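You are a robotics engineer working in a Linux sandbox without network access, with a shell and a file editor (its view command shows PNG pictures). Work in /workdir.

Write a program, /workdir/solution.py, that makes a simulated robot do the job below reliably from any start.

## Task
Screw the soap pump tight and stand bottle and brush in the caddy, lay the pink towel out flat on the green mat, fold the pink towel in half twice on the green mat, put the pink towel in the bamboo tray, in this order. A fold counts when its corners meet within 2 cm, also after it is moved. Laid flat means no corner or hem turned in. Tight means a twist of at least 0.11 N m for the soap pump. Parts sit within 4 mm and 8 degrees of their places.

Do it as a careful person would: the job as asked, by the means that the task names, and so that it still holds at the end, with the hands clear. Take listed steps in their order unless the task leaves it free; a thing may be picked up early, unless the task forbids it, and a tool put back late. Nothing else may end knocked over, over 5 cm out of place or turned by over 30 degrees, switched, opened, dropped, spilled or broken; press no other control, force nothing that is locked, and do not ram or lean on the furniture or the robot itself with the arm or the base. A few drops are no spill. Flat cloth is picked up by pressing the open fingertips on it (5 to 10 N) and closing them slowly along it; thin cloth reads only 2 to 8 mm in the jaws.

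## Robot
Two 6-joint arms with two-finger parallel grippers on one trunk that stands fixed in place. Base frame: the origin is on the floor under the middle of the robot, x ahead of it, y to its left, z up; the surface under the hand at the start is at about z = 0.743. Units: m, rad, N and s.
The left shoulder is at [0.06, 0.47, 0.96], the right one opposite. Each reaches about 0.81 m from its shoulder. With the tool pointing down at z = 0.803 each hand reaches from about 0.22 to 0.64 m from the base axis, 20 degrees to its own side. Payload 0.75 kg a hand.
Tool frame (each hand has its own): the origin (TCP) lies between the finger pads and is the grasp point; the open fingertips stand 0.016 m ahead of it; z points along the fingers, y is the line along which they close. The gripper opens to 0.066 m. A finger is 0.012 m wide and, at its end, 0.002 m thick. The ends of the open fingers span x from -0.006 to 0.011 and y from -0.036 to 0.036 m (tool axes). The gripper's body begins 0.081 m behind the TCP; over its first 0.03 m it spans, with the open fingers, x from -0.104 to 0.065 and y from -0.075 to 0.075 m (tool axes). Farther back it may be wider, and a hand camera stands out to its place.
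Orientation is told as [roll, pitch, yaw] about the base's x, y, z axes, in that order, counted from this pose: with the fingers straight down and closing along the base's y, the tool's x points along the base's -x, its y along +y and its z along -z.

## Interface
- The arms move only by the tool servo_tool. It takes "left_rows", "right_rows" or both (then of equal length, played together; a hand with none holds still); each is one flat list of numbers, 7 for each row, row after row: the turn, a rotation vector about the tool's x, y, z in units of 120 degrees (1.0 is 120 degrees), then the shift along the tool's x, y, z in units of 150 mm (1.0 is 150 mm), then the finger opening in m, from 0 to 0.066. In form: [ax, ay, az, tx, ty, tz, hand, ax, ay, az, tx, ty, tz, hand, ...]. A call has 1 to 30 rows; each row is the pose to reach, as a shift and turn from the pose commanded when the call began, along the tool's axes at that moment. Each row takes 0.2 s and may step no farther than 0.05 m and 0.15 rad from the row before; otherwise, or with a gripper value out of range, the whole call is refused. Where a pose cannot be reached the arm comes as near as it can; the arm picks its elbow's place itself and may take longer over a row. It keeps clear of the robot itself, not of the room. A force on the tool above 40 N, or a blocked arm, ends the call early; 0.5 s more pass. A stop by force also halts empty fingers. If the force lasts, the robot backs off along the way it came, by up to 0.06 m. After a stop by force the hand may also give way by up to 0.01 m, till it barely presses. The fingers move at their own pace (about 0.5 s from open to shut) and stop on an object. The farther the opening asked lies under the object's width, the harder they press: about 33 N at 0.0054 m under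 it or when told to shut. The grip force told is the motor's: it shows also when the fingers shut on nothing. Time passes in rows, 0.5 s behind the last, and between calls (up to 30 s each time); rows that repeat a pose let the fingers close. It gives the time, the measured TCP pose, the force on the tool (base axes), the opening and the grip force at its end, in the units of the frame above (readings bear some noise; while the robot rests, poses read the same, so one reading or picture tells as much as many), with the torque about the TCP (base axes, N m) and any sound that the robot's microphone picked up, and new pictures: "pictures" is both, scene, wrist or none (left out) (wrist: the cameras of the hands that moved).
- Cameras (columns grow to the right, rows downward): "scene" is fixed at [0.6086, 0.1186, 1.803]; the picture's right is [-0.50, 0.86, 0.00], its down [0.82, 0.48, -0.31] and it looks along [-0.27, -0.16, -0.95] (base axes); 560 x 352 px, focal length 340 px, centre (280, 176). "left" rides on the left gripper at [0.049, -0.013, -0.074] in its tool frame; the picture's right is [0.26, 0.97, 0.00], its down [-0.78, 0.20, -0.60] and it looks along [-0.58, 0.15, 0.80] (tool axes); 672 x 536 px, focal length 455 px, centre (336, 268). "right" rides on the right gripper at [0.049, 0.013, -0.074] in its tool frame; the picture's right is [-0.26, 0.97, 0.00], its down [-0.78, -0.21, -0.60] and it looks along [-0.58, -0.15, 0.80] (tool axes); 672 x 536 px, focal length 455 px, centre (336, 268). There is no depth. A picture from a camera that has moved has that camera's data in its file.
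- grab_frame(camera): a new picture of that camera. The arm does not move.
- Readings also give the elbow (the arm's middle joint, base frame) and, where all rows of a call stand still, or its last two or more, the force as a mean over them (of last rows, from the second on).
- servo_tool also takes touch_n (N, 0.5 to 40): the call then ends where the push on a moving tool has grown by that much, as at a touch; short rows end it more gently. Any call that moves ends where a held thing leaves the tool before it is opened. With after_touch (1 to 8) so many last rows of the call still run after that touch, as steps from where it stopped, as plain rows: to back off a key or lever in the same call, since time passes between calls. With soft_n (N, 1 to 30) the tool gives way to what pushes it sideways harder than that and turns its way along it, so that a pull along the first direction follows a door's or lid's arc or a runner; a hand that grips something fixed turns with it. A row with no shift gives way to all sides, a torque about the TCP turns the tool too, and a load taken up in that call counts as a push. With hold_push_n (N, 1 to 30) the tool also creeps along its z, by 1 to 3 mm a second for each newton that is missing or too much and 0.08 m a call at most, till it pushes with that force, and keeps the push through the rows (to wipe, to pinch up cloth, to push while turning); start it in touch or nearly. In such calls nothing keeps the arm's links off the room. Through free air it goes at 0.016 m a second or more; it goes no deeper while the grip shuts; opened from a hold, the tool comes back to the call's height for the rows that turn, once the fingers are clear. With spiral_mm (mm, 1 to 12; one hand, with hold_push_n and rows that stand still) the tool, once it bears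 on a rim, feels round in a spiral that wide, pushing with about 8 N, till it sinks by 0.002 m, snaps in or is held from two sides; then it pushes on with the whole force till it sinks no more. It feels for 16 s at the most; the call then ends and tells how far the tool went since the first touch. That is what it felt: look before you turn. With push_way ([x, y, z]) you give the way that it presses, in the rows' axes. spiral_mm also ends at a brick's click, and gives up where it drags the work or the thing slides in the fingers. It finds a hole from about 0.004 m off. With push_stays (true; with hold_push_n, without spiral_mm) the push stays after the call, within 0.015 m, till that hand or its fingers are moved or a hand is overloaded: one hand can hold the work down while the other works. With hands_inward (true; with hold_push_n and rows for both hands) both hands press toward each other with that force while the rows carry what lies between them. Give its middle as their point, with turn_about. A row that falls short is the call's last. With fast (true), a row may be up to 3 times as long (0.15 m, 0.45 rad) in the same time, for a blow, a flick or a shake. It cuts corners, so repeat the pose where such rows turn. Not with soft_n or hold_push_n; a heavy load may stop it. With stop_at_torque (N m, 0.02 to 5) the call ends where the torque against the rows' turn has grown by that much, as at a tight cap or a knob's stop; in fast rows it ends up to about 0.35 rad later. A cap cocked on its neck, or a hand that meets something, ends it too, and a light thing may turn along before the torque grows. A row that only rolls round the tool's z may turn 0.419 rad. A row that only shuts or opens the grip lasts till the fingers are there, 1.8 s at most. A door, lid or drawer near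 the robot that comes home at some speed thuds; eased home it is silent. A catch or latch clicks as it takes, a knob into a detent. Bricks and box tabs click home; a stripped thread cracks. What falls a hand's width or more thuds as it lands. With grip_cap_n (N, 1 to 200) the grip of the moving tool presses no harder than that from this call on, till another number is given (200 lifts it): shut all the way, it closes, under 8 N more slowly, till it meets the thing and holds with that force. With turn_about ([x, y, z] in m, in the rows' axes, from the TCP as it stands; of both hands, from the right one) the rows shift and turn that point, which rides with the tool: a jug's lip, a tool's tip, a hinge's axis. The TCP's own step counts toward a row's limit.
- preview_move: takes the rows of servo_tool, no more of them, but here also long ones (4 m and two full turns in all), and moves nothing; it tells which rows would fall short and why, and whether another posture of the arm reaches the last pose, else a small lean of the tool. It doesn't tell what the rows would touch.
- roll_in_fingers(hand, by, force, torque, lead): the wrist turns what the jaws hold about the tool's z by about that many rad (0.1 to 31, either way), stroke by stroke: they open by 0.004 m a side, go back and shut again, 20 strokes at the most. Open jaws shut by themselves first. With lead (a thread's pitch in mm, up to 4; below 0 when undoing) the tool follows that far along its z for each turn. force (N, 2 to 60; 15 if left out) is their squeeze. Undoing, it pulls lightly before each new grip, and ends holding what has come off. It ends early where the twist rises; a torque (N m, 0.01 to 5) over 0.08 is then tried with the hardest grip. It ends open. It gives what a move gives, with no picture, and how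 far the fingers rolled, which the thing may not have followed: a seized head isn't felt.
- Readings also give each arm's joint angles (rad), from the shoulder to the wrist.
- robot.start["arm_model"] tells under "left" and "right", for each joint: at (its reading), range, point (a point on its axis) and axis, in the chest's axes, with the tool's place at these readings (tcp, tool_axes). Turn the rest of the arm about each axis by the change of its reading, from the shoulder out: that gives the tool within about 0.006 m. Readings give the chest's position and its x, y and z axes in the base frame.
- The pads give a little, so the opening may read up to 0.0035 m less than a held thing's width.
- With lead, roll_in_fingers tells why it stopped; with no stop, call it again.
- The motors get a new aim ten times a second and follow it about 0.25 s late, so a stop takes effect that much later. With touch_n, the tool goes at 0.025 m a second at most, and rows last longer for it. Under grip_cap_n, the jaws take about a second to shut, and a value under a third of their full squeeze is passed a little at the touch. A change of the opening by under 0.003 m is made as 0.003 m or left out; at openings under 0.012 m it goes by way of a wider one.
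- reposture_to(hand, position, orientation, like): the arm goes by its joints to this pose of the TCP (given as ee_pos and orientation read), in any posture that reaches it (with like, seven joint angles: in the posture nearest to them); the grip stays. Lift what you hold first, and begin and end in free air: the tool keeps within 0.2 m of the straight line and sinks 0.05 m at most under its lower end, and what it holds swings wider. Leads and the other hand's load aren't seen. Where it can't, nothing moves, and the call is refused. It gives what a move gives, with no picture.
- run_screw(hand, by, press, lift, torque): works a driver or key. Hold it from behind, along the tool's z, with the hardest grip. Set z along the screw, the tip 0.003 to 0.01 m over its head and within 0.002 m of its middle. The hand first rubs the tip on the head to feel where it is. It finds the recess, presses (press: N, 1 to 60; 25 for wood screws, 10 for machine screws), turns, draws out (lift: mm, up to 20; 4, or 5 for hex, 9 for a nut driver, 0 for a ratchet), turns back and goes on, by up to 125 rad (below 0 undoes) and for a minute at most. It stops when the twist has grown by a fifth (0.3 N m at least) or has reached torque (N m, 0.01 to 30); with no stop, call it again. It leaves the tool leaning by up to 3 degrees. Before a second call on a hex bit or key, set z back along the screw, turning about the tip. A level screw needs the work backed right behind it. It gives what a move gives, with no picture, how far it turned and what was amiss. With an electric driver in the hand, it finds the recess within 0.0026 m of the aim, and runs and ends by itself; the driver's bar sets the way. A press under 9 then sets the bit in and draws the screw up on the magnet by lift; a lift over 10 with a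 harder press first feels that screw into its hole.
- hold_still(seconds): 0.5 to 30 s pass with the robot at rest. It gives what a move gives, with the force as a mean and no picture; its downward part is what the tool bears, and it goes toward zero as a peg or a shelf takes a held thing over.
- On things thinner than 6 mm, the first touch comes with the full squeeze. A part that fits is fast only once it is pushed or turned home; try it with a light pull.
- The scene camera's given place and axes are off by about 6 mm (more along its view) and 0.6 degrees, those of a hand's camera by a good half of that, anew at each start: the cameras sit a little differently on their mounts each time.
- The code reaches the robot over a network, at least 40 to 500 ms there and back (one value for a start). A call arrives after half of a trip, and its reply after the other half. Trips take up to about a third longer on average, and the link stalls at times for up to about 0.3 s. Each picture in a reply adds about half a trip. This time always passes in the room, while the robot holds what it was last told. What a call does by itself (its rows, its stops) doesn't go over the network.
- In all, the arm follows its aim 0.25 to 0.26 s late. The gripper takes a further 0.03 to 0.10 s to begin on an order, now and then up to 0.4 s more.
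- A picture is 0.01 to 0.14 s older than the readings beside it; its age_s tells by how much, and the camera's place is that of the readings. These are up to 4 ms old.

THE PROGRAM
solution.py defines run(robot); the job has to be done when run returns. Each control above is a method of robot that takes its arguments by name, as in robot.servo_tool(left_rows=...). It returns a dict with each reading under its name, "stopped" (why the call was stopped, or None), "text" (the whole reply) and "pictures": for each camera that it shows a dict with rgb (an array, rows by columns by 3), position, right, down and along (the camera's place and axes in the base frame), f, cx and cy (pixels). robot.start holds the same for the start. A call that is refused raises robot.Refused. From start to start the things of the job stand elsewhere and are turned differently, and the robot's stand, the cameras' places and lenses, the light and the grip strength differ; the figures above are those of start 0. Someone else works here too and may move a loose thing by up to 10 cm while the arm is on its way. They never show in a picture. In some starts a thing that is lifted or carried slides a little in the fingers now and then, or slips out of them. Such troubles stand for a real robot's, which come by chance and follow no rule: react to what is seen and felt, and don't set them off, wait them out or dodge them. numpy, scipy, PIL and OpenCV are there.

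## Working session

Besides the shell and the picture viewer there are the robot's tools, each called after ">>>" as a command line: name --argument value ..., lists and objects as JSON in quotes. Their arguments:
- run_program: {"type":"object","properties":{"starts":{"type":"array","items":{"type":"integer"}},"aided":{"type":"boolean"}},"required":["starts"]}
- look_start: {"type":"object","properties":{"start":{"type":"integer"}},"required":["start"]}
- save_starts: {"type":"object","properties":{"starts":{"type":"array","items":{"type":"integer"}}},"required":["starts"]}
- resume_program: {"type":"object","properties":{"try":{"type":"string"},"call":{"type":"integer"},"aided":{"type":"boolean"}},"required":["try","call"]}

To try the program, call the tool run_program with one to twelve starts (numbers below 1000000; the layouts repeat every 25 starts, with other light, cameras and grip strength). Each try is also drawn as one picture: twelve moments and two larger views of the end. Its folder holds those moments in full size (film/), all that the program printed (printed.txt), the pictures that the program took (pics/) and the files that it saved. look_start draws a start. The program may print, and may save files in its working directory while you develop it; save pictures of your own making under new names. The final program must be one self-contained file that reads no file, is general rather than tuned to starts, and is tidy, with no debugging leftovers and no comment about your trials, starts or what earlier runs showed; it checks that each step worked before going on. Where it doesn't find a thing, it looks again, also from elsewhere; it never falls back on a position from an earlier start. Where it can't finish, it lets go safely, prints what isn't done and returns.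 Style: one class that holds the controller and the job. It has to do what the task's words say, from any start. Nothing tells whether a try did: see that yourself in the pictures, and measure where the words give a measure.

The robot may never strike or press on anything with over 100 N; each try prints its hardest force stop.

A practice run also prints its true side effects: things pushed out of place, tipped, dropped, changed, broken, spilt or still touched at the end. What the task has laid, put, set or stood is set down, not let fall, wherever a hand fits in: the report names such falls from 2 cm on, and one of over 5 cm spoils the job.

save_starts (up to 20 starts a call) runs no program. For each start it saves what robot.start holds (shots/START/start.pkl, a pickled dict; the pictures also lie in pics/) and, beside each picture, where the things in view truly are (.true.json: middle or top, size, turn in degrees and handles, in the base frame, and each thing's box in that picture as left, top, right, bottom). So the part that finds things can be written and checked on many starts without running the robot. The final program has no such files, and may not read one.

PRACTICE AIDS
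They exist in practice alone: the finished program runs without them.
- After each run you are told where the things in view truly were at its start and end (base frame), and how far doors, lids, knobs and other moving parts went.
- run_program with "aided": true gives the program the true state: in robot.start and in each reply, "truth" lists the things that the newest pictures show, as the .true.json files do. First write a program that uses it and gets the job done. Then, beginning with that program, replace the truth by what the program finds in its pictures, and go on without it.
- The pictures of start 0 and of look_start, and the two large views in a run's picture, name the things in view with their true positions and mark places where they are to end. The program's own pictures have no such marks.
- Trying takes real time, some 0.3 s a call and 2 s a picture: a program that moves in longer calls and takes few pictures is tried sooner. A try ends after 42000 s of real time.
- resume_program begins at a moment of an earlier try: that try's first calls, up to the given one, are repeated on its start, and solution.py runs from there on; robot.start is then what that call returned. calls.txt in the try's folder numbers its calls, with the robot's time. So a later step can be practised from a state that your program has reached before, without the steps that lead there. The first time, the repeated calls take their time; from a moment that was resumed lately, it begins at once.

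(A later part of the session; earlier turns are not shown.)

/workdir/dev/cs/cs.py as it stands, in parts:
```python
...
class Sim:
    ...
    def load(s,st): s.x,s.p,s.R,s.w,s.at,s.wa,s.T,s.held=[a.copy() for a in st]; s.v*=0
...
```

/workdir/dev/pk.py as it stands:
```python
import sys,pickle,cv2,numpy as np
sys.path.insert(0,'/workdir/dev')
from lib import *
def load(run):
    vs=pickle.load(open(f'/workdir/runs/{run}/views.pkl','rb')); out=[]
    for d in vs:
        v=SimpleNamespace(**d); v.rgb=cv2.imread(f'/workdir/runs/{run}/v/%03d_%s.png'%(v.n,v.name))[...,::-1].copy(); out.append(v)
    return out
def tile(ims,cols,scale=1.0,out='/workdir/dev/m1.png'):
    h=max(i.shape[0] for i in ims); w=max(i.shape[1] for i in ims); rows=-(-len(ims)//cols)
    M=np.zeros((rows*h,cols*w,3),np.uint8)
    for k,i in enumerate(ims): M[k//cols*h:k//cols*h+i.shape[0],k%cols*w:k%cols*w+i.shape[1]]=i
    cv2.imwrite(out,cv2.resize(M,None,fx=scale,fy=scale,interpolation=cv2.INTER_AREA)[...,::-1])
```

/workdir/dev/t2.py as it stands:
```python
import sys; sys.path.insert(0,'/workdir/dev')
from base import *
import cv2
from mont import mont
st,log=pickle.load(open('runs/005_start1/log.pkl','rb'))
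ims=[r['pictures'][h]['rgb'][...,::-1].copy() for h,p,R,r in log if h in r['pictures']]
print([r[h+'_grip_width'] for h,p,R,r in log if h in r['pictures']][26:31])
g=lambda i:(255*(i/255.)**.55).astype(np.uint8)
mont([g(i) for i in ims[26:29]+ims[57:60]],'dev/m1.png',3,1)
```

```bash
cd /workdir; cat > /tmp/n2.py <<'E'
import re,glob,ast,numpy as np
for r in sorted(glob.glob('/workdir/runs/0[12]*')):
    try: L=open(r+'/log.txt').read().split('\n')
    except: continue
    out=[]
    for i,l in enumerate(L):
        if 'settled' in l and i+1<len(L) and "pump'" in L[i+1] and 'ottle' in L[i+1]:
            g=re.findall(r"\('[^']*', (\[[^]]*\]), ([-\d.]+), (\d+)\)",L[i+1])
            p,b=[np.array(ast.literal_eval(x[0]),float) for x in g]; a=np.radians(float(g[0][1])-90)
            n=np.array([np.cos(a),np.sin(a)]); e=(p-b)[:2]-5.5*n
            s=[x for x in L[i:i+8] if 'sunk' in x]
            if int(g[0][2])<=2 and s: out.append('e(%.1f,%.1f) yaw %s z%d sunk %s'%(*e,g[0][1],p[2]-b[2],s[0].split('sunk')[1]))
    if out: print(r[-12:],' ; '.join(out))
E
python3 /tmp/n2.py; python3 - <<'E'
import json,glob
import pickle
V=pickle.load(open('/workdir/runs/027_start219/views.pkl','rb'))
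for v in V[:30]:
    print(v['n'],v['name'],v['t'],[(t['centre'],t['yaw'],t['tilt']) for t in v['truth'] or [] if t['name']=='soap bottle'])
E
```

```text
/016_start36 e(-1.3,1.1) yaw -122.0 z83 sunk  2.0
s/017_start0 e(1.8,0.5) yaw 50.0 z76 sunk  [ 2.7  0.5 -2.1] ; e(0.0,0.8) yaw 46.0 z77 sunk  [1.7 0.3 3.1] ; e(1.0,1.8) yaw 46.0 z77 sunk  [1.7 0.2 2.8] ; e(3.0,-1.2) yaw 46.0 z78 sunk  [-1.6  1.4 -4.2]
s/017_start1 e(0.1,-1.6) yaw 118.0 z78 sunk  [-0.8  2.  -1.1] ; e(2.1,-0.6) yaw 118.0 z79 sunk  [-0.4 -0.1 -0.4]
/017_start36 e(-2.2,0.2) yaw -120.0 z76 sunk  [ 1.3 -0.1  3.5] ; e(0.8,0.2) yaw -120.0 z79 sunk  [1.2 0.2 2.9] ; e(-0.1,0.4) yaw -118.0 z77 sunk  [ 1.1 -0.3  4.3]
s/017_start9 e(2.8,0.4) yaw 36.0 z79 sunk  [ 2.2 -0.   4.9]
s/020_start0 e(2.3,0.9) yaw 58.0 z76 sunk  [-1.1  1.2 -4.8] ; e(-0.9,-0.4) yaw 62.0 z77 sunk  [1.6 0.7 3.3]
s/020_start1 e(1.4,1.0) yaw 57.0 z76 sunk  [1.3 0.3 4.1]
s/020_start9 e(1.3,-0.1) yaw 58.0 z80 sunk  [-1.4  1.7 -3.2]
s/021_start4 e(2.3,-1.1) yaw 58.0 z79 sunk  [1.3 0.1 3.9]
s/021_start6 e(1.3,0.8) yaw 59.0 z76 sunk  [-1.6  4.9 -2.4]
/022_start12 e(2.7,-0.5) yaw 51.0 z76 sunk  [-1.2  2.3  0.7]
s/022_start3 e(1.7,0.4) yaw 52.0 z78 sunk  [ 1.2 -0.3  4.7]
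027_start213 e(2.3,-0.1) yaw 58.0 z79 sunk  [-1.   1.4 -1.6] ; e(2.3,-0.1) yaw 58.0 z78 sunk  [-0.3  3.3 -3.6] ; e(3.3,0.8) yaw 59.0 z77 sunk  [-0.8  1.1 -2.3]
027_start215 e(1.4,-1.0) yaw 57.0 z78 sunk  [-1.   1.9  2. ]
027_start216 e(2.3,-1.1) yaw 58.0 z79 sunk  [-0.8  1.4  2.9]
027_start217 e(1.3,-0.2) yaw 59.0 z79 sunk  [-0.7  0.7 -2.7]
027_start218 e(0.3,-2.1) yaw 58.0 z81 sunk  [1.7 0.1 4.4]
027_start220 e(1.4,-1.0) yaw 57.0 z81 sunk  [-0.5  1.1 -3.5] ; e(1.4,-0.0) yaw 57.0 z77 sunk  [ 0.7  2.  -3.5]
027_start221 e(1.3,-1.1) yaw 58.0 z81 sunk  [1.4 0.1 5. ]
027_start222 e(2.3,-1.1) yaw 58.0 z77 sunk  [ 0.5  1.9 -2.3] ; e(2.3,-1.1) yaw 58.0 z75 sunk  [-1.6  2.5 -2.7] ; e(0.3,-0.1) yaw 58.0 z79 sunk  [1.8 0.1 3.6]
027_start223 e(1.4,-1.0) yaw 57.0 z79 sunk  [-0.5  0.8 -2. ]
027_start224 e(2.3,-0.2) yaw 59.0 z78 sunk  [ 0.5  1.5 -3.4]
0 left 5.7 [([0.567, 0.356, 0.794], 103.0, 0)]
1 right 5.7 [([0.567, 0.356, 0.794], 103.0, 0)]
2 left 8.9 [([0.567, 0.356, 0.794], 103.0, 0)]
3 right 8.9 [([0.567, 0.356, 0.794], 103.0, 0)]
4 left 15.8 [([0.567, 0.356, 0.794], 103.0, 0)]
5 right 15.8 [([0.567, 0.356, 0.794], 103.0, 0)]
6 left 20.6 [([0.567, 0.356, 0.794], 103.0, 0)]
7 right 20.6 [([0.567, 0.356, 0.794], 103.0, 0)]
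8 left 25.4 [([0.567, 0.356, 0.794], 103.0, 0)]
9 right 25.4 [([0.567, 0.356, 0.794], 103.0, 0)]
10 scene 31.6 [([0.567, 0.356, 0.794], 103.0, 0)]
11 scene 31.6 [([0.567, 0.356, 0.794], 103.0, 0)]
12 left 35.9 [([0.567, 0.356, 0.794], 103.0, 0)]
13 left 38.6 [([0.567, 0.356, 0.794], 103.0, 0)]
14 left 39.7 [([0.567, 0.356, 0.794], 103.0, 0)]
15 left 42.7 [([0.567, 0.356, 0.794], 103.0, 0)]
16 scene 49.6 [([0.514, 0.261, 0.768], -174.0, 90)]
17 left 57.3 [([0.514, 0.261, 0.768], -174.0, 90)]
18 scene 60.7 [([0.514, 0.261, 0.768], -174.0, 90)]
19 left 64.2 [([0.514, 0.261, 0.768], -174.0, 90)]
20 left 66.6 [([0.514, 0.261, 0.768], -174.0, 90)]
21 left 68.1 [([0.514, 0.261, 0.768], -174.0, 90)]
22 left 70.3 [([0.514, 0.261, 0.768], -174.0, 90)]
23 left 72.2 [([0.514, 0.261, 0.768], -174.0, 90)]
24 left 74.2 [([0.514, 0.261, 0.768], -174.0, 90)]
25 left 75.9 [([0.514, 0.261, 0.768], -174.0, 90)]
26 left 77.9 [([0.514, 0.261, 0.768], -174.0, 90)]
27 left 79.6 [([0.514, 0.261, 0.768], -174.0, 90)]
28 scene 79.6 [([0.514, 0.261, 0.768], -174.0, 90)]
29 left 83.3 [([0.514, 0.261, 0.768], -174.0, 90)]
```

```bash
cd /workdir; for s in 213 215 216 217 218 220 221 222 223 224; do echo == $s; awk '/grip soap pump 31.2|grip soap pump 31.1|grip soap pump 31.3/{p=1} /settled/{if(p){print;getline;print;exit}} p{print}' runs/027_start$s/log.txt | tail -9 | cut -c1-170; done
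```

```text
== 213
[123.9] grip soap pump 31.2 [-0.7 -0.2 20.4]
[130.9]   see soap bottle [315.1, 32.8, 746.0] tilt 0 err [6.0, 3.9, 3.0] q 0.59 moved [5.1, 2.8, 3.0]
[132.4]   see soap bottle [314.4, 31.6, 746.2] tilt 0 err [5.3, 2.8, 3.2] q 0.66 moved [4.4, 1.6, 3.2]
[141.8]   see soap pump [307.6, 33.7, 875.1] tilt 0 err [0.4, -1.4, -0.4] q 0.98 moved [-0.1, -0.2, 0.0]
[141.8]   see soap bottle [312.2, 29.7, 743.0] tilt 0 err [3.1, -0.2, 0.0] q 0.90 moved [2.2, -0.3, 0.0]
[142.8]   see soap pump [310.8, 27.6, 865.3] tilt 0 err [-0.6, -1.3, 0.8] q 0.98 moved [-0.4, 0.1, 0.3]
[142.8]   see soap bottle [312.0, 29.2, 742.1] tilt 0 err [2.9, -0.7, -0.9] q 0.96 moved [-0.2, -0.5, -0.9]
[147.3] settled [ 0.2  0.1 -0.3]
[147.3]   true (' pump', [317, 28, 876], 58.0, 0) ('ottle', [310, 31, 797], 179.0, 0) F [-2.3, 2.7, -5.5] T [-0.12, -0.1, -0.03]
== 215
[118.0] grip soap pump 31.3 [ 0.7 -0.2 23.5]
[125.1]   see soap bottle [313.2, 31.7, 748.2] tilt 0 err [0.4, 4.7, 5.2] q 0.57 moved [3.2, 1.7, 5.2]
[126.7]   see soap bottle [312.0, 28.0, 746.8] tilt 0 err [-0.9, 1.0, 3.8] q 0.67 moved [2.0, -2.0, 3.8]
[136.2]   see soap pump [312.2, 28.5, 875.8] tilt 0 err [-3.1, 1.7, 2.3] q 0.96 moved [-0.3, -0.1, 0.4]
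[136.2]   see soap bottle [312.3, 28.7, 742.4] tilt 0 err [-1.6, 0.6, -0.6] q 0.96 moved [2.3, -1.3, -0.6]
[137.3]   see soap pump [313.6, 28.3, 866.5] tilt 0 err [-3.8, 1.4, 2.0] q 0.95 moved [-0.1, -0.0, 0.0]
[137.3]   see soap bottle [312.4, 28.4, 742.3] tilt 0 err [-1.5, 0.3, -0.7] q 0.95 moved [0.1, -0.3, -0.1]
[138.7] settled [-0.5  0.1  0.5]
[138.7]   true (' pump', [320, 24, 875], 57.0, 1) ('ottle', [314, 28, 797], -72.0, 0) F [1.6, -3.4, 4.1] T [0.16, 0.19, 0.04]
== 216
[125.7] grip soap pump 31.2 [ 0.3  2.2 21.5]
[133.1]   see soap bottle [313.4, 33.8, 747.2] tilt 0 err [5.4, 6.8, 4.2] q 0.60 moved [3.4, 3.8, 4.2]
[134.8]   see soap bottle [311.8, 30.8, 746.0] tilt 0 err [3.8, 3.9, 3.0] q 0.66 moved [1.8, 0.8, 3.0]
[144.6]   see soap pump [306.1, 29.1, 873.7] tilt 1 err [1.8, 4.1, -0.9] q 0.99 moved [0.6, -0.6, 0.8]
[144.6]   see soap bottle [310.8, 31.6, 742.1] tilt 0 err [2.9, 3.7, -0.9] q 0.94 moved [0.8, 1.6, -0.9]
[145.8]   see soap pump [310.0, 28.9, 863.3] tilt 0 err [1.7, 4.0, 0.8] q 0.99 moved [-0.3, 0.1, 0.2]
[145.8]   see soap bottle [311.2, 31.2, 741.7] tilt 0 err [3.2, 3.2, -1.3] q 0.95 moved [0.4, -0.4, -0.4]
[148.3] settled [ 0.4 -0.2 -0.2]
[148.3]   true (' pump', [315, 24, 876], 58.0, 1) ('ottle', [308, 28, 797], -180.0, 0) F [4.9, -7.8, 2.7] T [0.16, 0.15, -0.06]
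== 217
== 218
== 220
[117.5] grip soap pump 31.2 [ 0.3 -0.5 22.9]
[124.6]   see soap bottle [309.4, 36.1, 747.6] tilt 0 err [2.6, 8.1, 4.6] q 0.46 moved [-0.6, 6.1, 4.6]
[126.1]   see soap bottle [308.4, 31.3, 745.7] tilt 0 err [1.6, 3.4, 2.7] q 0.63 moved [-1.6, 1.3, 2.7]
[135.2]   see soap pump [310.6, 28.4, 877.5] tilt 1 err [2.2, 3.7, 2.0] q 0.96 moved [-0.5, 0.1, -0.1]
[135.2]   see soap bottle [311.6, 31.0, 742.8] tilt 0 err [3.7, 2.1, -0.2] q 0.94 moved [1.6, 1.0, -0.2]
[136.2]   see soap pump [310.4, 30.0, 864.3] tilt 0 err [2.1, 3.0, 2.7] q 0.99 moved [0.2, -0.0, -0.1]
[136.2]   see soap bottle [311.7, 31.4, 742.7] tilt 0 err [3.8, 2.5, -0.3] q 0.99 moved [0.1, 0.4, -0.0]
[139.7] settled [ 0.  -0.2  1.9]
[139.7]   true (' pump', [314, 25, 878], 57.0, 0) ('ottle', [308, 29, 797], 38.0, 0) F [2.7, -5.7, -4.5] T [0.19, 0.16, 0.0]
== 221
== 222
== 223
[141.5] grip soap pump 31.3 [-0.2 -0.8 23.2]
[148.6]   see soap bottle [314.4, 34.1, 745.9] tilt 0 err [9.1, 4.3, 2.9] q 0.58 moved [4.4, 4.1, 2.9]
[150.5]   see soap bottle [313.7, 33.2, 746.0] tilt 0 err [8.4, 3.4, 3.0] q 0.68 moved [3.7, 3.2, 3.0]
[160.8]   see soap pump [307.2, 32.4, 874.0] tilt 1 err [2.9, 0.2, 0.5] q 0.98 moved [-0.1, -0.3, -0.8]
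[160.8]   see soap bottle [311.1, 31.2, 742.7] tilt 0 err [3.8, 0.4, -0.3] q 1.00 moved [1.1, 1.2, -0.3]
[162.1]   see soap pump [310.9, 27.5, 865.7] tilt 0 err [2.4, -0.3, 2.2] q 0.95 moved [-0.2, 0.1, 0.1]
[162.1]   see soap bottle [310.9, 30.5, 742.5] tilt 0 err [3.6, -0.3, -0.5] q 0.99 moved [-0.2, -0.7, -0.2]
[169.2] settled [0.8 0.2 0.1]
[169.2]   true (' pump', [313, 27, 876], 57.0, 0) ('ottle', [307, 31, 797], 113.0, 0) F [5.6, -9.1, -2.4] T [0.19, 0.16, 0.04]
== 224
[157.3] grip soap pump 31.2 [-0.1 -0.4 24.1]
[165.1]   see soap bottle [312.2, 37.9, 745.3] tilt 0 err [4.3, 3.7, 2.3] q 0.53 moved [2.2, 7.9, 2.3]
[167.3]   see soap bottle [311.2, 35.7, 745.5] tilt 0 err [3.3, 1.6, 2.5] q 0.66 moved [1.2, 5.7, 2.5]
[178.1]   see soap pump [309.0, 32.5, 875.1] tilt 1 err [-0.2, -2.8, 2.5] q 0.98 moved [-0.1, -0.1, 0.0]
[178.1]   see soap bottle [310.7, 32.6, 742.9] tilt 0 err [1.8, -2.6, -0.1] q 0.95 moved [0.7, 2.6, -0.1]
[179.7]   see soap pump [311.2, 30.8, 867.0] tilt 0 err [-0.2, -2.1, 3.5] q 0.95 moved [-0.3, 0.1, 0.3]
[179.7]   see soap bottle [310.4, 32.7, 743.3] tilt 0 err [1.5, -2.5, 0.3] q 0.98 moved [-0.3, 0.1, 0.3]
[183.4] settled [ 0.2  0.5 -0.2]
[183.4]   true (' pump', [316, 32, 875], 59.0, 0) ('ottle', [309, 35, 797], 27.0, 0) F [-4.2, 7.1, -3.6] T [-0.26, -0.07, 0.01]
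```

```bash
cd /workdir; grep -l "brush slipped" runs/*/log.txt; python3 - <<'E'
import sys; sys.path.insert(0,'/workdir/dev')
from pk import *
import glob
s0=pickle.load(open('/workdir/shots/0/start.pkl','rb')); print(s0['arm_model']['left']['range'])
for r in sorted(glob.glob('/workdir/runs/0[12]*')):
    try: V=pickle.load(open(r+'/views.pkl','rb'))
    except: continue
    seen={}
    for v in V:
        for t in v.get('truth') or []:
            if t['name'] in('nail brush','soap bottle') and t.get('tilt',0)>30: seen.setdefault(t['name'],[]).append((v['n'],v['name'],t['centre'],t['yaw'],t['tilt']))
    for k,w in seen.items(): print(r[-12:],k,len(w),w[0],w[-1])
V=load('027_start219')
ims=[np.clip(V[n].rgb*(200/V[n].white),0,255).astype(np.uint8) for n in (17,19,22,23,24,25)]
ims.append(cv2.resize(V[18].rgb[60:240,250:475],None,fx=3,fy=3)[:536,:672])
tile(ims,4,.55)
E
```

```text
runs/021_start4/log.txt
[[-3.05433, 3.05433], [-1.81514, 1.22173], [0.0, 0.0], [0.03491, 3.10669], [-3.05433, 3.05433], [-1.8326, 2.19911], [-3.05433, 3.05433]]
s/021_start4 nail brush 36 (55, 'left', [0.512, 0.31, 0.759], 80.0, 90) (90, 'left', [0.512, 0.31, 0.759], 80.0, 90)
027_start219 soap bottle 37 (16, 'scene', [0.514, 0.261, 0.768], -174.0, 90) (52, 'scene', [0.514, 0.261, 0.768], -174.0, 90)
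```

View /workdir/dev/m1.png

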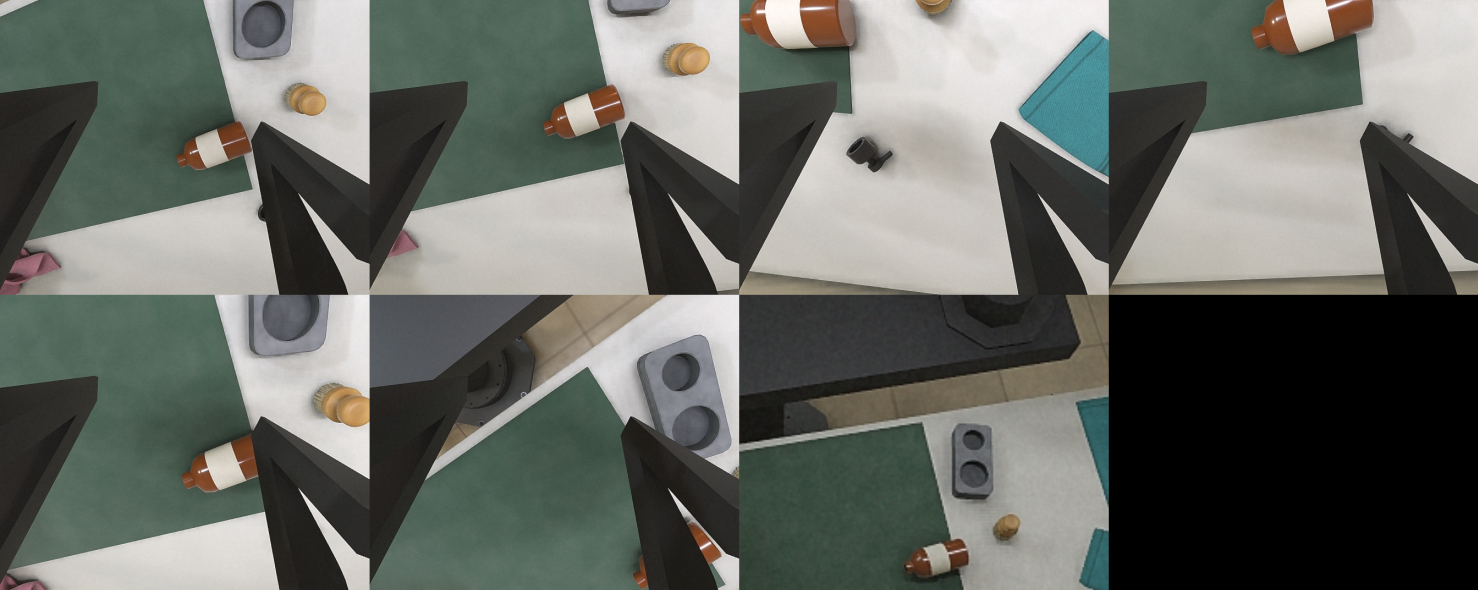

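```bash
cd /workdir; sed -n 107,200p dev/src/a_head.py; awk '/\[716.0\]/,/\[747/' runs/027_start218/log.txt | cut -c1-230; awk '/\[604.9\]/,/\[700.0\]/' runs/027_start215/log.txt | cut -c1-230
```

```text
def arm_links(model, chest):
    """Link lengths and joint senses of an arm, from the robot's own description."""
    points, axes, angles = np.array(model["point"]), np.array(model["axis"]), np.array(model["at"])
    upper, fore, hand = points[3] - points[1], points[5] - points[3], model["tcp"] - points[5]
    sense = np.sign([axes[0, 2], 1, 1, axes[4] @ fore, 1, axes[6] @ hand])
    bend = np.arctan2(upper @ level(angles[0] * sense[0]), upper[2]) - angles[1]
    return SimpleNamespace(shoulder=points[1] + chest, upper=norm(upper), bend=bend, fore=norm(fore),
                           hand=norm(hand), sense=sense, limits=np.delete(model["range"], 2, 0))


def arm_points(links, joints):
    """Elbow, wrist, TCP and tool axes at these joint angles."""
    a = joints * links.sense
    waist = about_z(a[0])
    elbow = links.shoulder + links.upper * (waist @ about_y(a[1] + links.bend))[:, 2]
    forearm = waist @ about_y(a[1] + a[2])
    wrist = elbow + links.fore * forearm[:, 2]
    axes = forearm @ about_z(a[3]) @ about_y(a[4]) @ about_z(a[5])
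    return elbow, wrist, wrist + links.hand * axes[:, 2], axes


def forward(links, joints):
    return arm_points(links, joints)[2:]


def inverse(links, position, axes, near, margin=0.0):
    """The joint angles nearest to `near` that give this pose; None where there are none."""
    reach = position - links.hand * axes[:, 2] - links.shoulder
    radius, span = np.hypot(reach[0], reach[1]), norm(reach)
    cosine = (links.upper ** 2 + span ** 2 - links.fore ** 2) / (2 * links.upper * span)
    if abs(cosine) > 1:
        return None
    upper = np.arctan2(radius, reach[2]) - np.arccos(cosine)
    fore = np.arctan2(radius - links.upper * np.sin(upper), reach[2] - links.upper * np.cos(upper))
    rest = (about_z(heading(reach)) @ about_y(fore)).T @ axes
    options = []
    for flip in (1, -1):
        roll = np.arctan2(flip * rest[1, 2], flip * rest[0, 2])
        pitch = flip * np.arccos(np.clip(rest[2, 2], -1, 1))
        spin = heading(((about_z(roll) @ about_y(pitch)).T @ rest)[:, 0])
        joints = links.sense * [heading(reach), upper - links.bend, fore - upper + links.bend, roll, pitch, spin]
        if np.all(joints > links.limits[:, 0] + margin) and np.all(joints < links.limits[:, 1] - margin):
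            options.append(joints)
    return min(options, key=lambda joints: norm(joints - near), default=None)


def sag_and_friction(links, joints):
    """How far each soft joint hangs from its command, and half the width of its friction band."""
    elbow, wrist, tcp, _ = arm_points(links, joints)
    out = level(joints[0] * links.sense[0])
    r_elbow, r_wrist, r_tcp = ((point - links.shoulder) @ out for point in (elbow, wrist, tcp))
    on_shoulder = 7.6 * r_elbow + 7.6 * r_wrist + 3.9 * r_tcp
    on_elbow = 7.6 * (r_wrist - r_elbow) + 3.9 * (r_tcp - r_elbow)
    sag = np.array([0, 3.4 * on_shoulder, 1.5 * on_elbow, 0, 0, 0])
    band = np.array([3, 3 + 2.2 * abs(on_shoulder), 5 + 2 * abs(on_elbow), 4, 6, 4])
    return sag / 1000, band / 1000


# ---------------------------------------------------------------- pictures

def project(view, points):
    local = (points - view.position) @ view.axes
    return local[..., :2] / np.maximum(local[..., 2:], 1e-3) * view.f + view.centre


def rays(view, pixels):
    flat = (np.asarray(pixels, float) - view.centre) / view.f
    return np.concatenate([flat, np.ones(flat.shape[:-1] + (1,))], -1) @ view.axes.T


def on_plane(view, pixels, z):
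    ray = rays(view, pixels)
    return view.position + ray * ((z - view.position[2]) / np.minimum(ray[..., 2:], -1e-3))


def shifted(view, change):
    """The view with its camera moved and turned by a small change (base axes)."""
    return SimpleNamespace(**{**vars(view), "position": view.position + change[:3],
                              "axes": turn(change[3:6]) @ view.axes})


def sample(image, pixels):
    where = [pixels[..., 1], pixels[..., 0]]
    if image.ndim == 2:
        return map_coordinates(image, where, order=1, mode="nearest")
    return np.stack([map_coordinates(plane, where, order=1, mode="nearest") for plane in np.moveaxis(image, 2, 0)], -1)


def within(image, pixels, border=2):
    return np.all((pixels >= border) & (pixels <= np.array(image.shape[1::-1]) - 1 - border), axis=-1)


def colours(rgb, white=1.0, blur=0.8):
[716.0] length 394 width 2.2
[716.0] TOWEL [[361, 91, 1058], [434, 112, 1185], [373, 113, 1425], [341, 107, 1268]] 0.09 1.489 tips [[379, 92, 1453], [366, 110, 1089]] [3.4, 2.2]
[739.0] tip [ 372.7 -119.   841.2] [ 2.1 -3.4  2.5]
[739.0] TOWEL [[362, -133, 1313], [382, -156, 1113], [373, -120, 839], [377, -151, 946]] 0.09 1.347 tips [[351, -71, 828], [376, -106, 1308]] [65.5, 2.2]
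[743.1] length 459 width 2.2
[743.1] TOWEL [[362, -133, 1313], [379, -157, 1112], [369, -121, 840], [386, -151, 945]] 0.09 1.346 tips [[375, -138, 857], [376, -106, 1307]] [2.2, 2.2]
[746.9] left 18 at [458.6 -84.5 942.2] err [  96.9 -231.4 -174.3] F [0.6, -1.3, -6.7] w 2.2 out of reach
[746.9] right 18 at [ 373.2 -143.1 1172.1] err [11.6  3.8 55.6] F [1.2, 0.8, 2.6] w 2.2 out of reach
[746.9] RETRY RuntimeError('the towel slipped from the fingers') ['put_towel_away', 'spread_towel', 'shake_out', 'take_diagonal', 'side_by_side']
[746.9] TOWEL [[366, -163, 1178], [412, -123, 952], [457, -71, 926], [430, -33, 827]] 0.14 1.196 tips [[466, -93, 930], [374, -143, 1155]] [2.2, 2.2]
[749.0] left 77 at [ 470.4 -101.1  988.2] err [  8.9 -13.4  33.2] F [3.5, -6.1, -0.1] w 2.2 out of reach
[749.0] right 77 at [ 375.4 -144.8 1169.8] err [ 1.4 -2.4 -2.3] F [-5.2, -5.0, -10.3] w 2.2 out of reach
[750.0] left 370 at [ 472.7 -108.1 1011.6] err [  44.7 -279.8  202.1] F [-1.0, -2.4, -6.2] w 2.2 out of reach
[750.0] right 370 at [ 377.9 -145.8 1167.2] err [-50.6 -63.6 357.7] F [7.8, 8.5, 8.8] w 2.2 out of reach
[751.3] left 7 at [ 473.  -110.6 1018.1] err [-26.6 -21.5   6.5] F [-3.0, -1.9, -6.2] w 13.2 out of reach
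[751.3] right 7 at [ 384.3 -151.6 1169.3] err [-22.5  10.2   2.1] F [-10.4, -9.4, -12.1] w 13.2 out of reach
[752.5] left 65 at [ 475.5 -111.9 1027.5] err [0.5 1.3 5.4] F [-1.5, -0.5, -5.1] w 66.1 out of reach
[752.5] right 65 at [ 386.4 -153.9 1171.5] err [ 1.5 -3.1  2.2] F [-11.8, -9.2, -11.5] w 66.1 out of reach
[753.4] left 39 at [ 477.9 -109.7 1034.8] err [ 206.7 -695.2  -43.6] F [-7.7, -9.2, -7.2] w 66.1 out of reach
[753.4] right 15 at [ 407.3 -191.1 1164.4] err [136.1 394.1  86.1] F [12.4, 10.2, 10.4] w 66.1 out of reach
[764.3] sheet [ 498.2 -132.3  743. ] [211.4 257.9] area 0.288 [1.3  1.23 1.77 2.74] [np.False_, np.False_] False
[764.3] TOWEL [[378, -237, 755], [504, -6, 746], [614, -142, 746], [413, 9, 754]] 0.28 0.81 tips [[268, 588, 1057], [269, -584, 1055]] [66.1, 66.1]
[767.8] heap 0 [ 399.5 -221.8    0. ]
[771.3] press [13.4] rise [-3.3] [[2.4, 2.0, 16.7]]
[776.2] drift [[1.9, 0.7, 11.3]]
[776.2] @shut [[[378.0, -235.0, 755.0], [504.0, -6.0, 746.0], [614.0, -142.0, 746.0], [413.0, 9.0, 754.0]], {'left': [265.0, 588.5, 1056.4], 'right': [401.4, -221.1, 760.3]}, {'left': 66.1, 'right': 0.0}]
[777.3] width [0.0]
[777.3] @lifted [[[378.0, -235.0, 755.0], [504.0, -6.0, 746.0], [614.0, -142.0, 746.0], [413.0, 9.0, 754.0]], {'left': [265.0, 588.4, 1056.4], 'right': [402.6, -220.0, 792.6]}, {'left': 66.1, 'right': 0.0}]
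[779.7] heap 1 [ 408. -196.    0.]
[783.2] press [-3.6] rise [-3.6] [[0.0, 0.1, -0.0]]
[784.0] press [-3.8] rise [-7.3] [[1.0, 0.7, -0.2]]
[784.7] press [-4.1] rise [-11.1] [[0.8, 0.7, -0.5]]
[785.5] press [-2.4] rise [-15.2] [[0.5, 1.0, 1.2]]
[794.5] drift [[2.7, -0.7, -16.3]]
[794.5] @shut [[[376.0, -236.0, 756.0], [504.0, -6.0, 746.0], [614.0, -142.0, 746.0], [413.0, 9.0, 754.0]], {'left': [264.4, 588.4, 1057.0], 'right': [410.7, -196.7, 747.6]}, {'left': 66.1, 'right': 6.2}]
[795.6] width [6.2]
[795.6] @lifted [[[373.0, -236.0, 759.0], [504.0, -6.0, 746.0], [614.0, -142.0, 746.0], [413.0, 9.0, 753.0]], {'left': [264.3, 588.4, 1057.0], 'right': [405.9, -196.7, 776.6]}, {'left': 66.1, 'right': 6.2}]
[812.5] tip [ 417.6  -71.5 1015.7] [ 7.3 -0.1  2.5]
[812.5] TOWEL [[389, -110, 1401], [420, -20, 1278], [421, -72, 1014], [345, -117, 1086]] 0.11 1.475 tips [[390, -17, 995], [377, -100, 1456]] [66.1, 5.9]
[817.0] length 436 width 0.3
[817.0] TOWEL [[389, -109, 1401], [417, -12, 1281], [406, -35, 1019], [348, -121, 1087]] 0.1 1.475 tips [[435, -84, 1042], [377, -100, 1456]] [0.3, 5.9]
[821.9] RETRY RuntimeError('the towel slipped from the fingers') ['put_towel_away', 'spread_towel', 'shake_out', 'take_diagonal', 'side_by_side']
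[821.9] TOWEL [[332, -190, 1080], [369, 2, 1013], [355, 171, 1158], [327, 140, 898]] 0.28 1.163 tips [[359, 149, 1100], [360, -149, 1101]] [0.0, 5.9]
[834.0] sheet [475.4  27.9 743. ] [203.6 361.9] area 0.416 [1.23 2.4  2.65 1.8 ] [np.False_, np.False_] False
[834.0] TOWEL [[414, -142, 746], [462, 63, 783], [378, 136, 767], [397, 185, 747]] 0.41 0.783 tips [[269, 583, 1058], [270, -585, 1058]] [65.8, 65.5]
[838.4] heap 0 [ 444.4 -148.1    0. ]
[842.3] press [-1.5] rise [-4.6] [[0.4, 0.8, 3.2]]
[852.4] drift [[5.6, 1.6, -1.5]]
[852.4] @shut [[[445.0, -146.0, 744.0], [458.0, 62.0, 783.0], [378.0, 136.0, 767.0], [397.0, 185.0, 747.0]], {'left': [267.5, 583.5, 1058.3], 'right': [450.0, -146.5, 747.5]}, {'left': 65.8, 'right': 6.7}]
[853.7] width [6.2]
[853.7] @lifted [[[440.0, -142.0, 766.0], [429.0, 61.0, 768.0], [378.0, 136.0, 767.0], [397.0, 185.0, 747.0]], {'left': [267.4, 583.5, 1058.3], 'right': [445.4, -147.2, 777.6]}, {'left': 65.8, 'right': 6.2}]
[869.7] tip [ 369.4  -65.6 1039.6] [13.3  2.6  2.5]
[869.7] TOWEL [[374, -91, 1452], [340, -29, 1312], [371, -63, 1037], [383, -110, 1095]] 0.12 1.481 tips [[344, -10, 1017], [377, -102, 1456]] [65.8, 4.8]
[874.2] length 411 width 0.8
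[874.2] TOWEL [[375, -91, 1452], [335, -31, 1311], [370, -36, 1041], [376, -117, 1096]] 0.11 1.481 tips [[392, -77, 1065], [377, -102, 1456]] [0.8, 4.8]
[893.5] tip [ 419.8   68.  1030. ] [-6.   8.5  2.5]
[893.5] TOWEL [[425, 67, 1028], [375, -13, 1138], [353, 137, 1435], [300, 27, 1288]] 0.09 1.491 tips [[378, 98, 1454], [388, 16, 1014]] [0.8, 65.5]
[898.4] length 423 width 3.4
[898.4] TOWEL [[416, 68, 1033], [381, -9, 1138], [353, 137, 1435], [299, 30, 1288]] 0.1 1.491 tips [[377, 98, 1454], [422, 90, 1057]] [0.8, 3.4]
[917.7] tip [ 392.3  -46.8 1004.4] [ 4.  -2.3  2.5]
[917.7] TOWEL [[373, -124, 1430], [348, -121, 1233], [385, -31, 998], [325, -143, 1110]] 0.1 1.483 tips [[364, 10, 981], [381, -98, 1450]] [66.1, 3.1]
[922.4] length 448 width 0.3
[922.4] TOWEL [[373, -124, 1431], [350, -124, 1234], [382, -23, 1004], [330, -151, 1111]] 0.09 1.484 tips [[402, -65, 1029], [381, -98, 1451]] [0.3, 3.1]
[942.0] tip [ 365.6   25.8 1026.3] [-7.9  8.6  2.5]
[942.0] TOWEL [[370, 24, 1025], [304, 146, 1113], [356, 138, 1430], [426, 98, 1276]] 0.1 1.493 tips [[380, 96, 1449], [340, -26, 1009]] [0.3, 66.1]
[951.1] length 430 width 5.9
[951.1] TOWEL [[354, 23, 1049], [308, 148, 1114], [356, 139, 1432], [426, 97, 1278]] 0.09 1.494 tips [[379, 97, 1451], [362, 51, 1085]] [0.3, 5.9]
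[951.1] TIMEUP
[604.9] length 194 width 3.4
[604.9] TOWEL [[429, -89, 1196], [436, -79, 1178], [432, -66, 1170], [400, -94, 1157]] 0.12 1.326 tips [[397, -106, 1132], [380, -98, 1304]] [3.4, 7.7]
[695.8] tip [ 300.   123.7 1091.1] [-2.   5.3  2.5]
[695.8] TOWEL [[457, 81, 1212], [300, 120, 1086], [444, 89, 1295], [378, 104, 1476]] 0.12 1.5 tips [[383, 102, 1451], [275, 66, 1072]] [3.4, 65.4]
[700.0] length 368 width 2.5
```

```bash
cd /workdir; cat /tmp/t2.py; cat dev/mock.py; cat dev/build.sh; cat dev/ed.py; for s in 213 215 216 217 218 220 221 222 223 224; do grep -E "gap right|FOLD2" runs/027_start$s/log.txt | grep -B1 FOLD2 | grep -v "^--" | sed -E 's/.*gap right [0-9]+ .*\], (\[[^]]*\]), (\[[^]]*\]), ([0-9.]+)\]/seen \1 known \2 gap \3/' | paste - - | cut -c1-170; done
```

```text
import sys,json,glob,time,traceback; sys.path.insert(0,'/workdir/dev')
from mock import *
lib.fit_outline=lambda v,s,p,*a,**k:(p,1)
class M2(Mock):
    def notice(s,v,sh,track=0):
        if sh is PUMP and s.things[PUMP.name][1][2,2]>.9: s.things[PUMP.name]=(at_height(s.things[PUMP.name][0],MAT_Z),about_z(heading(s.things[PUMP.name][1][:,0])))
        return True
    def seen(s,*a): pass
    def truth_line(s,*a): pass
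    def pose(s,h): return s.goal(h)
    def width(s,h): return (.049 if h=='right' else s.w) if s.arm[h].opening==0 else s.arm[h].opening
    def close_on(s,sh,*a): s.w=sh.width; s.o.append('%s %d/%d'%(sh.name[-4:],np.degrees(np.arccos(-a[1][2,2])),np.degrees(s.spin('left')))); return super().close_on(sh,*a)
    def drawn(s,*a): return False
    def resync(s,h): pass
    def recover(s): pass
    def trouble(s,e): raise e
    def roll(s,h,a,*p,**o):
        s.arm[h].command=s.arm[h].goal.copy(); s.n+=1
        if s.n>3: return .1,'tight'
        s.arm[h].goal=s.arm[h].goal+np.r_[np.zeros(5),a*s.arm[h].links.sense[5]]; return a,None
    def roll_room(s,h): s.arm[h].command=s.arm[h].goal.copy(); return super().roll_room(h)
for st in range(25):
    T={t['name']:t for t in json.load(open(glob.glob(f'/workdir/shots/{st}/pics/*scene*.true.json')[0]))['things']}
    if any(n not in T for n in('soap pump','soap bottle','nail brush','stone caddy')): continue
    j=M2((*T['green mat']['top'][:2],0)); j.loud=st==int(sys.argv[1]); t0=time.time(); j.reading={'right_contact_force':0}; j.o=[]; j.n=0
    P=lambda n:at_height(T[n]['centre'],.74)
    R=about_z(np.radians(T['soap pump']['yaw']-49))@about_y(1.79)@about_z(1.32)
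    j.things={'caddy':(P('stone caddy'),about_z(np.radians(T['stone caddy']['yaw']+90))),'soap bottle':(P('soap bottle'),np.eye(3)),'brush':(P('nail brush'),np.eye(3)),'soap pump':(at_height(np.array(T['soap pump']['centre'])-R@[.0055,0,.0215],.7595),R)}
    try:
        j.fill_caddy()
        print(st,'ok t=%.0f cpu %.1f'%(j.t,time.time()-t0),j.o,'maxstep %.2f'%np.abs(np.diff(j.trail['left'],axis=0)).max())
    except Failure as e:
        print(st,'FAIL',e,[f.name for f in traceback.extract_tb(e.__traceback__)],j.o)
"""kinematic dry run: perfect arms, no pictures"""
import sys,pickle; sys.path.insert(0,'/workdir/dev')
import lib; from lib import *
np.set_printoptions(precision=3,suppress=True,linewidth=170)
lib.mm=mm=lambda v: np.round(np.asarray(v)*1000,1)
class Mock(Job):
    def __init__(s,mat=(.38,-.005,0)):
        super().__init__(SimpleNamespace(start=pickle.load(open('/workdir/shots/0/start.pkl','rb')))); s.mat=np.array(mat); s.t=0; s.variant=0; s.loud=True
        for h in HANDS: s.arm[h].goal=PARK_POSTURE.copy(); s.arm[h].sure=True
        s.trail={h:[] for h in HANDS}
    def say(s,*a):
        if s.loud: print('[%.1f]'%s.t,*a)
    def tw(s): return {'own_corners':[s.on_mat(x,y-.02) for x in(-.14,.14) for y in (-.215,.215)]}
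    def state(s,n): pass
    def mark(s,n): pass
    def joints(s,h): return s.arm[h].goal
    def pose(s,h): p,R=s.goal(h); return p+.005*UP,R
    def read_joints(s,h): return s.arm[h].goal
    def width(s,h): return max(s.arm[h].opening,.003)
    def play(s,tracks,**o): s.t+=.2*len(next(iter(tracks.values())))+.7
    def follow(s,paths,openings=None,free=True,**o):
        n=max(map(len,paths.values())); s.t+=.2*n+.7
        for h,p in paths.items():
            p=np.array([s.arm[h].goal]+list(p)); s.trail[h]+=list(p); s.arm[h].goal=p[-1]
            if openings and h in openings: s.arm[h].opening=float(np.ravel(openings[h])[-1])
            P,R=s.goal(h); s.say(h,len(p)-1,'tip',mm(P+R@FINGERTIP),'lean %.0f'%np.degrees(np.arccos(-R[2,2])),'q',p[-1],'maxstep %.2f'%np.abs(np.diff(p,axis=0)).max())
    def look(s,name):
        s.t+=.4
        v=s.hand_view(name,s.joints(name)) if name!='scene' else SimpleNamespace(name=name)
        v.n=0; return v
#!/bin/bash
# build.sh [experiment]  -> solution.py
cd /workdir/dev
for f in /workdir/runs/*/cal_*.pkl; do [ -f "$f" ] && cp -n "$f" cal/$(basename $f | sed 's/^cal_//'); done
cat src/[a-y]_*.py > lib.py
cat lib.py src/z_run.py | python3 strip.py > final.py
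if [ -n "$1" ]; then cat lib.py devbase.py exp/$1.py > ../solution.py; else cp final.py ../solution.py; fi
python3 -m py_compile final.py ../solution.py && echo built $1 $(date)
def sub(f,*pairs):
    s=open(f).read()
    for a,b in pairs:
        assert a in s,(f,a)
        s=s.replace(a,b)
    open(f,'w').write(s)
def between(f,a,b,new):
    s=open(f).read(); i=s.index(a); k=s.index(b,i+1) if b else len(s)
    open(f,'w').write(s[:i]+new+s[k:])
seen [4.0, 16.4] known [3.5, 16.0] gap 16.8	[777.7] FOLD2 15.0 [[0, 0, 0], [9, -4, 8], [6, -3, 13], [15, 0, 26]]
seen [14.5, 7.6] known [5.5, 9.7] gap 16.3	[506.7] FOLD2 16.8 [[0, 0, 0], [-3, -4, 6], [5, -16, 14], [5, -3, 22]]
seen [10.6, 28.3] known [7.6, 24.8] gap 29.3	[973.2] FOLD2 28.2 [[0, 0, 0], [-11, 12, 12], [5, 1, 18], [17, 9, 25]]
seen [15.3, 0.0] known [10.3, 0.4] gap 15.3	[541.4] FOLD2 22.6 [[0, 0, 0], [7, -1, 10], [15, -7, 18], [-1, 9, 26]]
seen [9.8, 0.0] known [7.8, 2.3] gap 7.8	[879.0] FOLD2 11.7 [[0, 0, 0], [-4, -5, 6], [-6, -10, 11], [-4, 0, 24]]
seen [3.9, 4.6] known [3.1, 6.2] gap 5.6	[519.9] FOLD2 5.8 [[0, 0, 0], [1, 4, 7], [3, 0, 13], [3, 5, 22]]
seen [0.6, 19.6] known [0.4, 20.8] gap 19.6	[533.7] FOLD2 18.7 [[0, 0, 0], [9, -3, 7], [4, -7, 13], [18, -5, 23]]
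seen [12.6, 27.3] known [4.6, 25.7] gap 30.1	[667.2] FOLD2 25.5 [[0, 0, 0], [8, -6, 12], [4, 1, 16], [25, 5, 30]]
seen [12.6, 6.4] known [13.2, 9.4] gap 14.2	[899.9] FOLD2 13.0 [[0, 0, 0], [-2, 2, 5], [-1, 2, 12], [5, 12, 28]]
seen [14.5, 0.0] known [6.0, 3.4] gap 14.5	[541.8] FOLD2 15.3 [[0, 0, 0], [-11, 2, 5], [-6, -7, 13], [-9, 8, 22]]
seen [22.6, 7.5] known [7.5, 8.0] gap 23.8	[568.1] FOLD2 21.5 [[0, 0, 0], [-8, 7, 4], [0, -13, 9], [-2, 8, 26]]
seen [6.6, 0.1] known [6.6, 3.2] gap 6.6	[781.9] FOLD2 8.1 [[0, 0, 0], [-1, 8, 7], [1, 3, 15], [-1, 8, 25]]
seen [18.1, 4.1] known [7.1, 7.7] gap 18.5	[561.6] FOLD2 16.1 [[0, 0, 0], [-1, 1, 8], [7, -13, 18], [4, 2, 20]]
seen [15.7, 14.8] known [-0.3, 11.3] gap 21.5	[605.4] FOLD2 21.6 [[0, 0, 0], [2, -4, 5], [-5, -21, 4], [13, -9, 26]]
```

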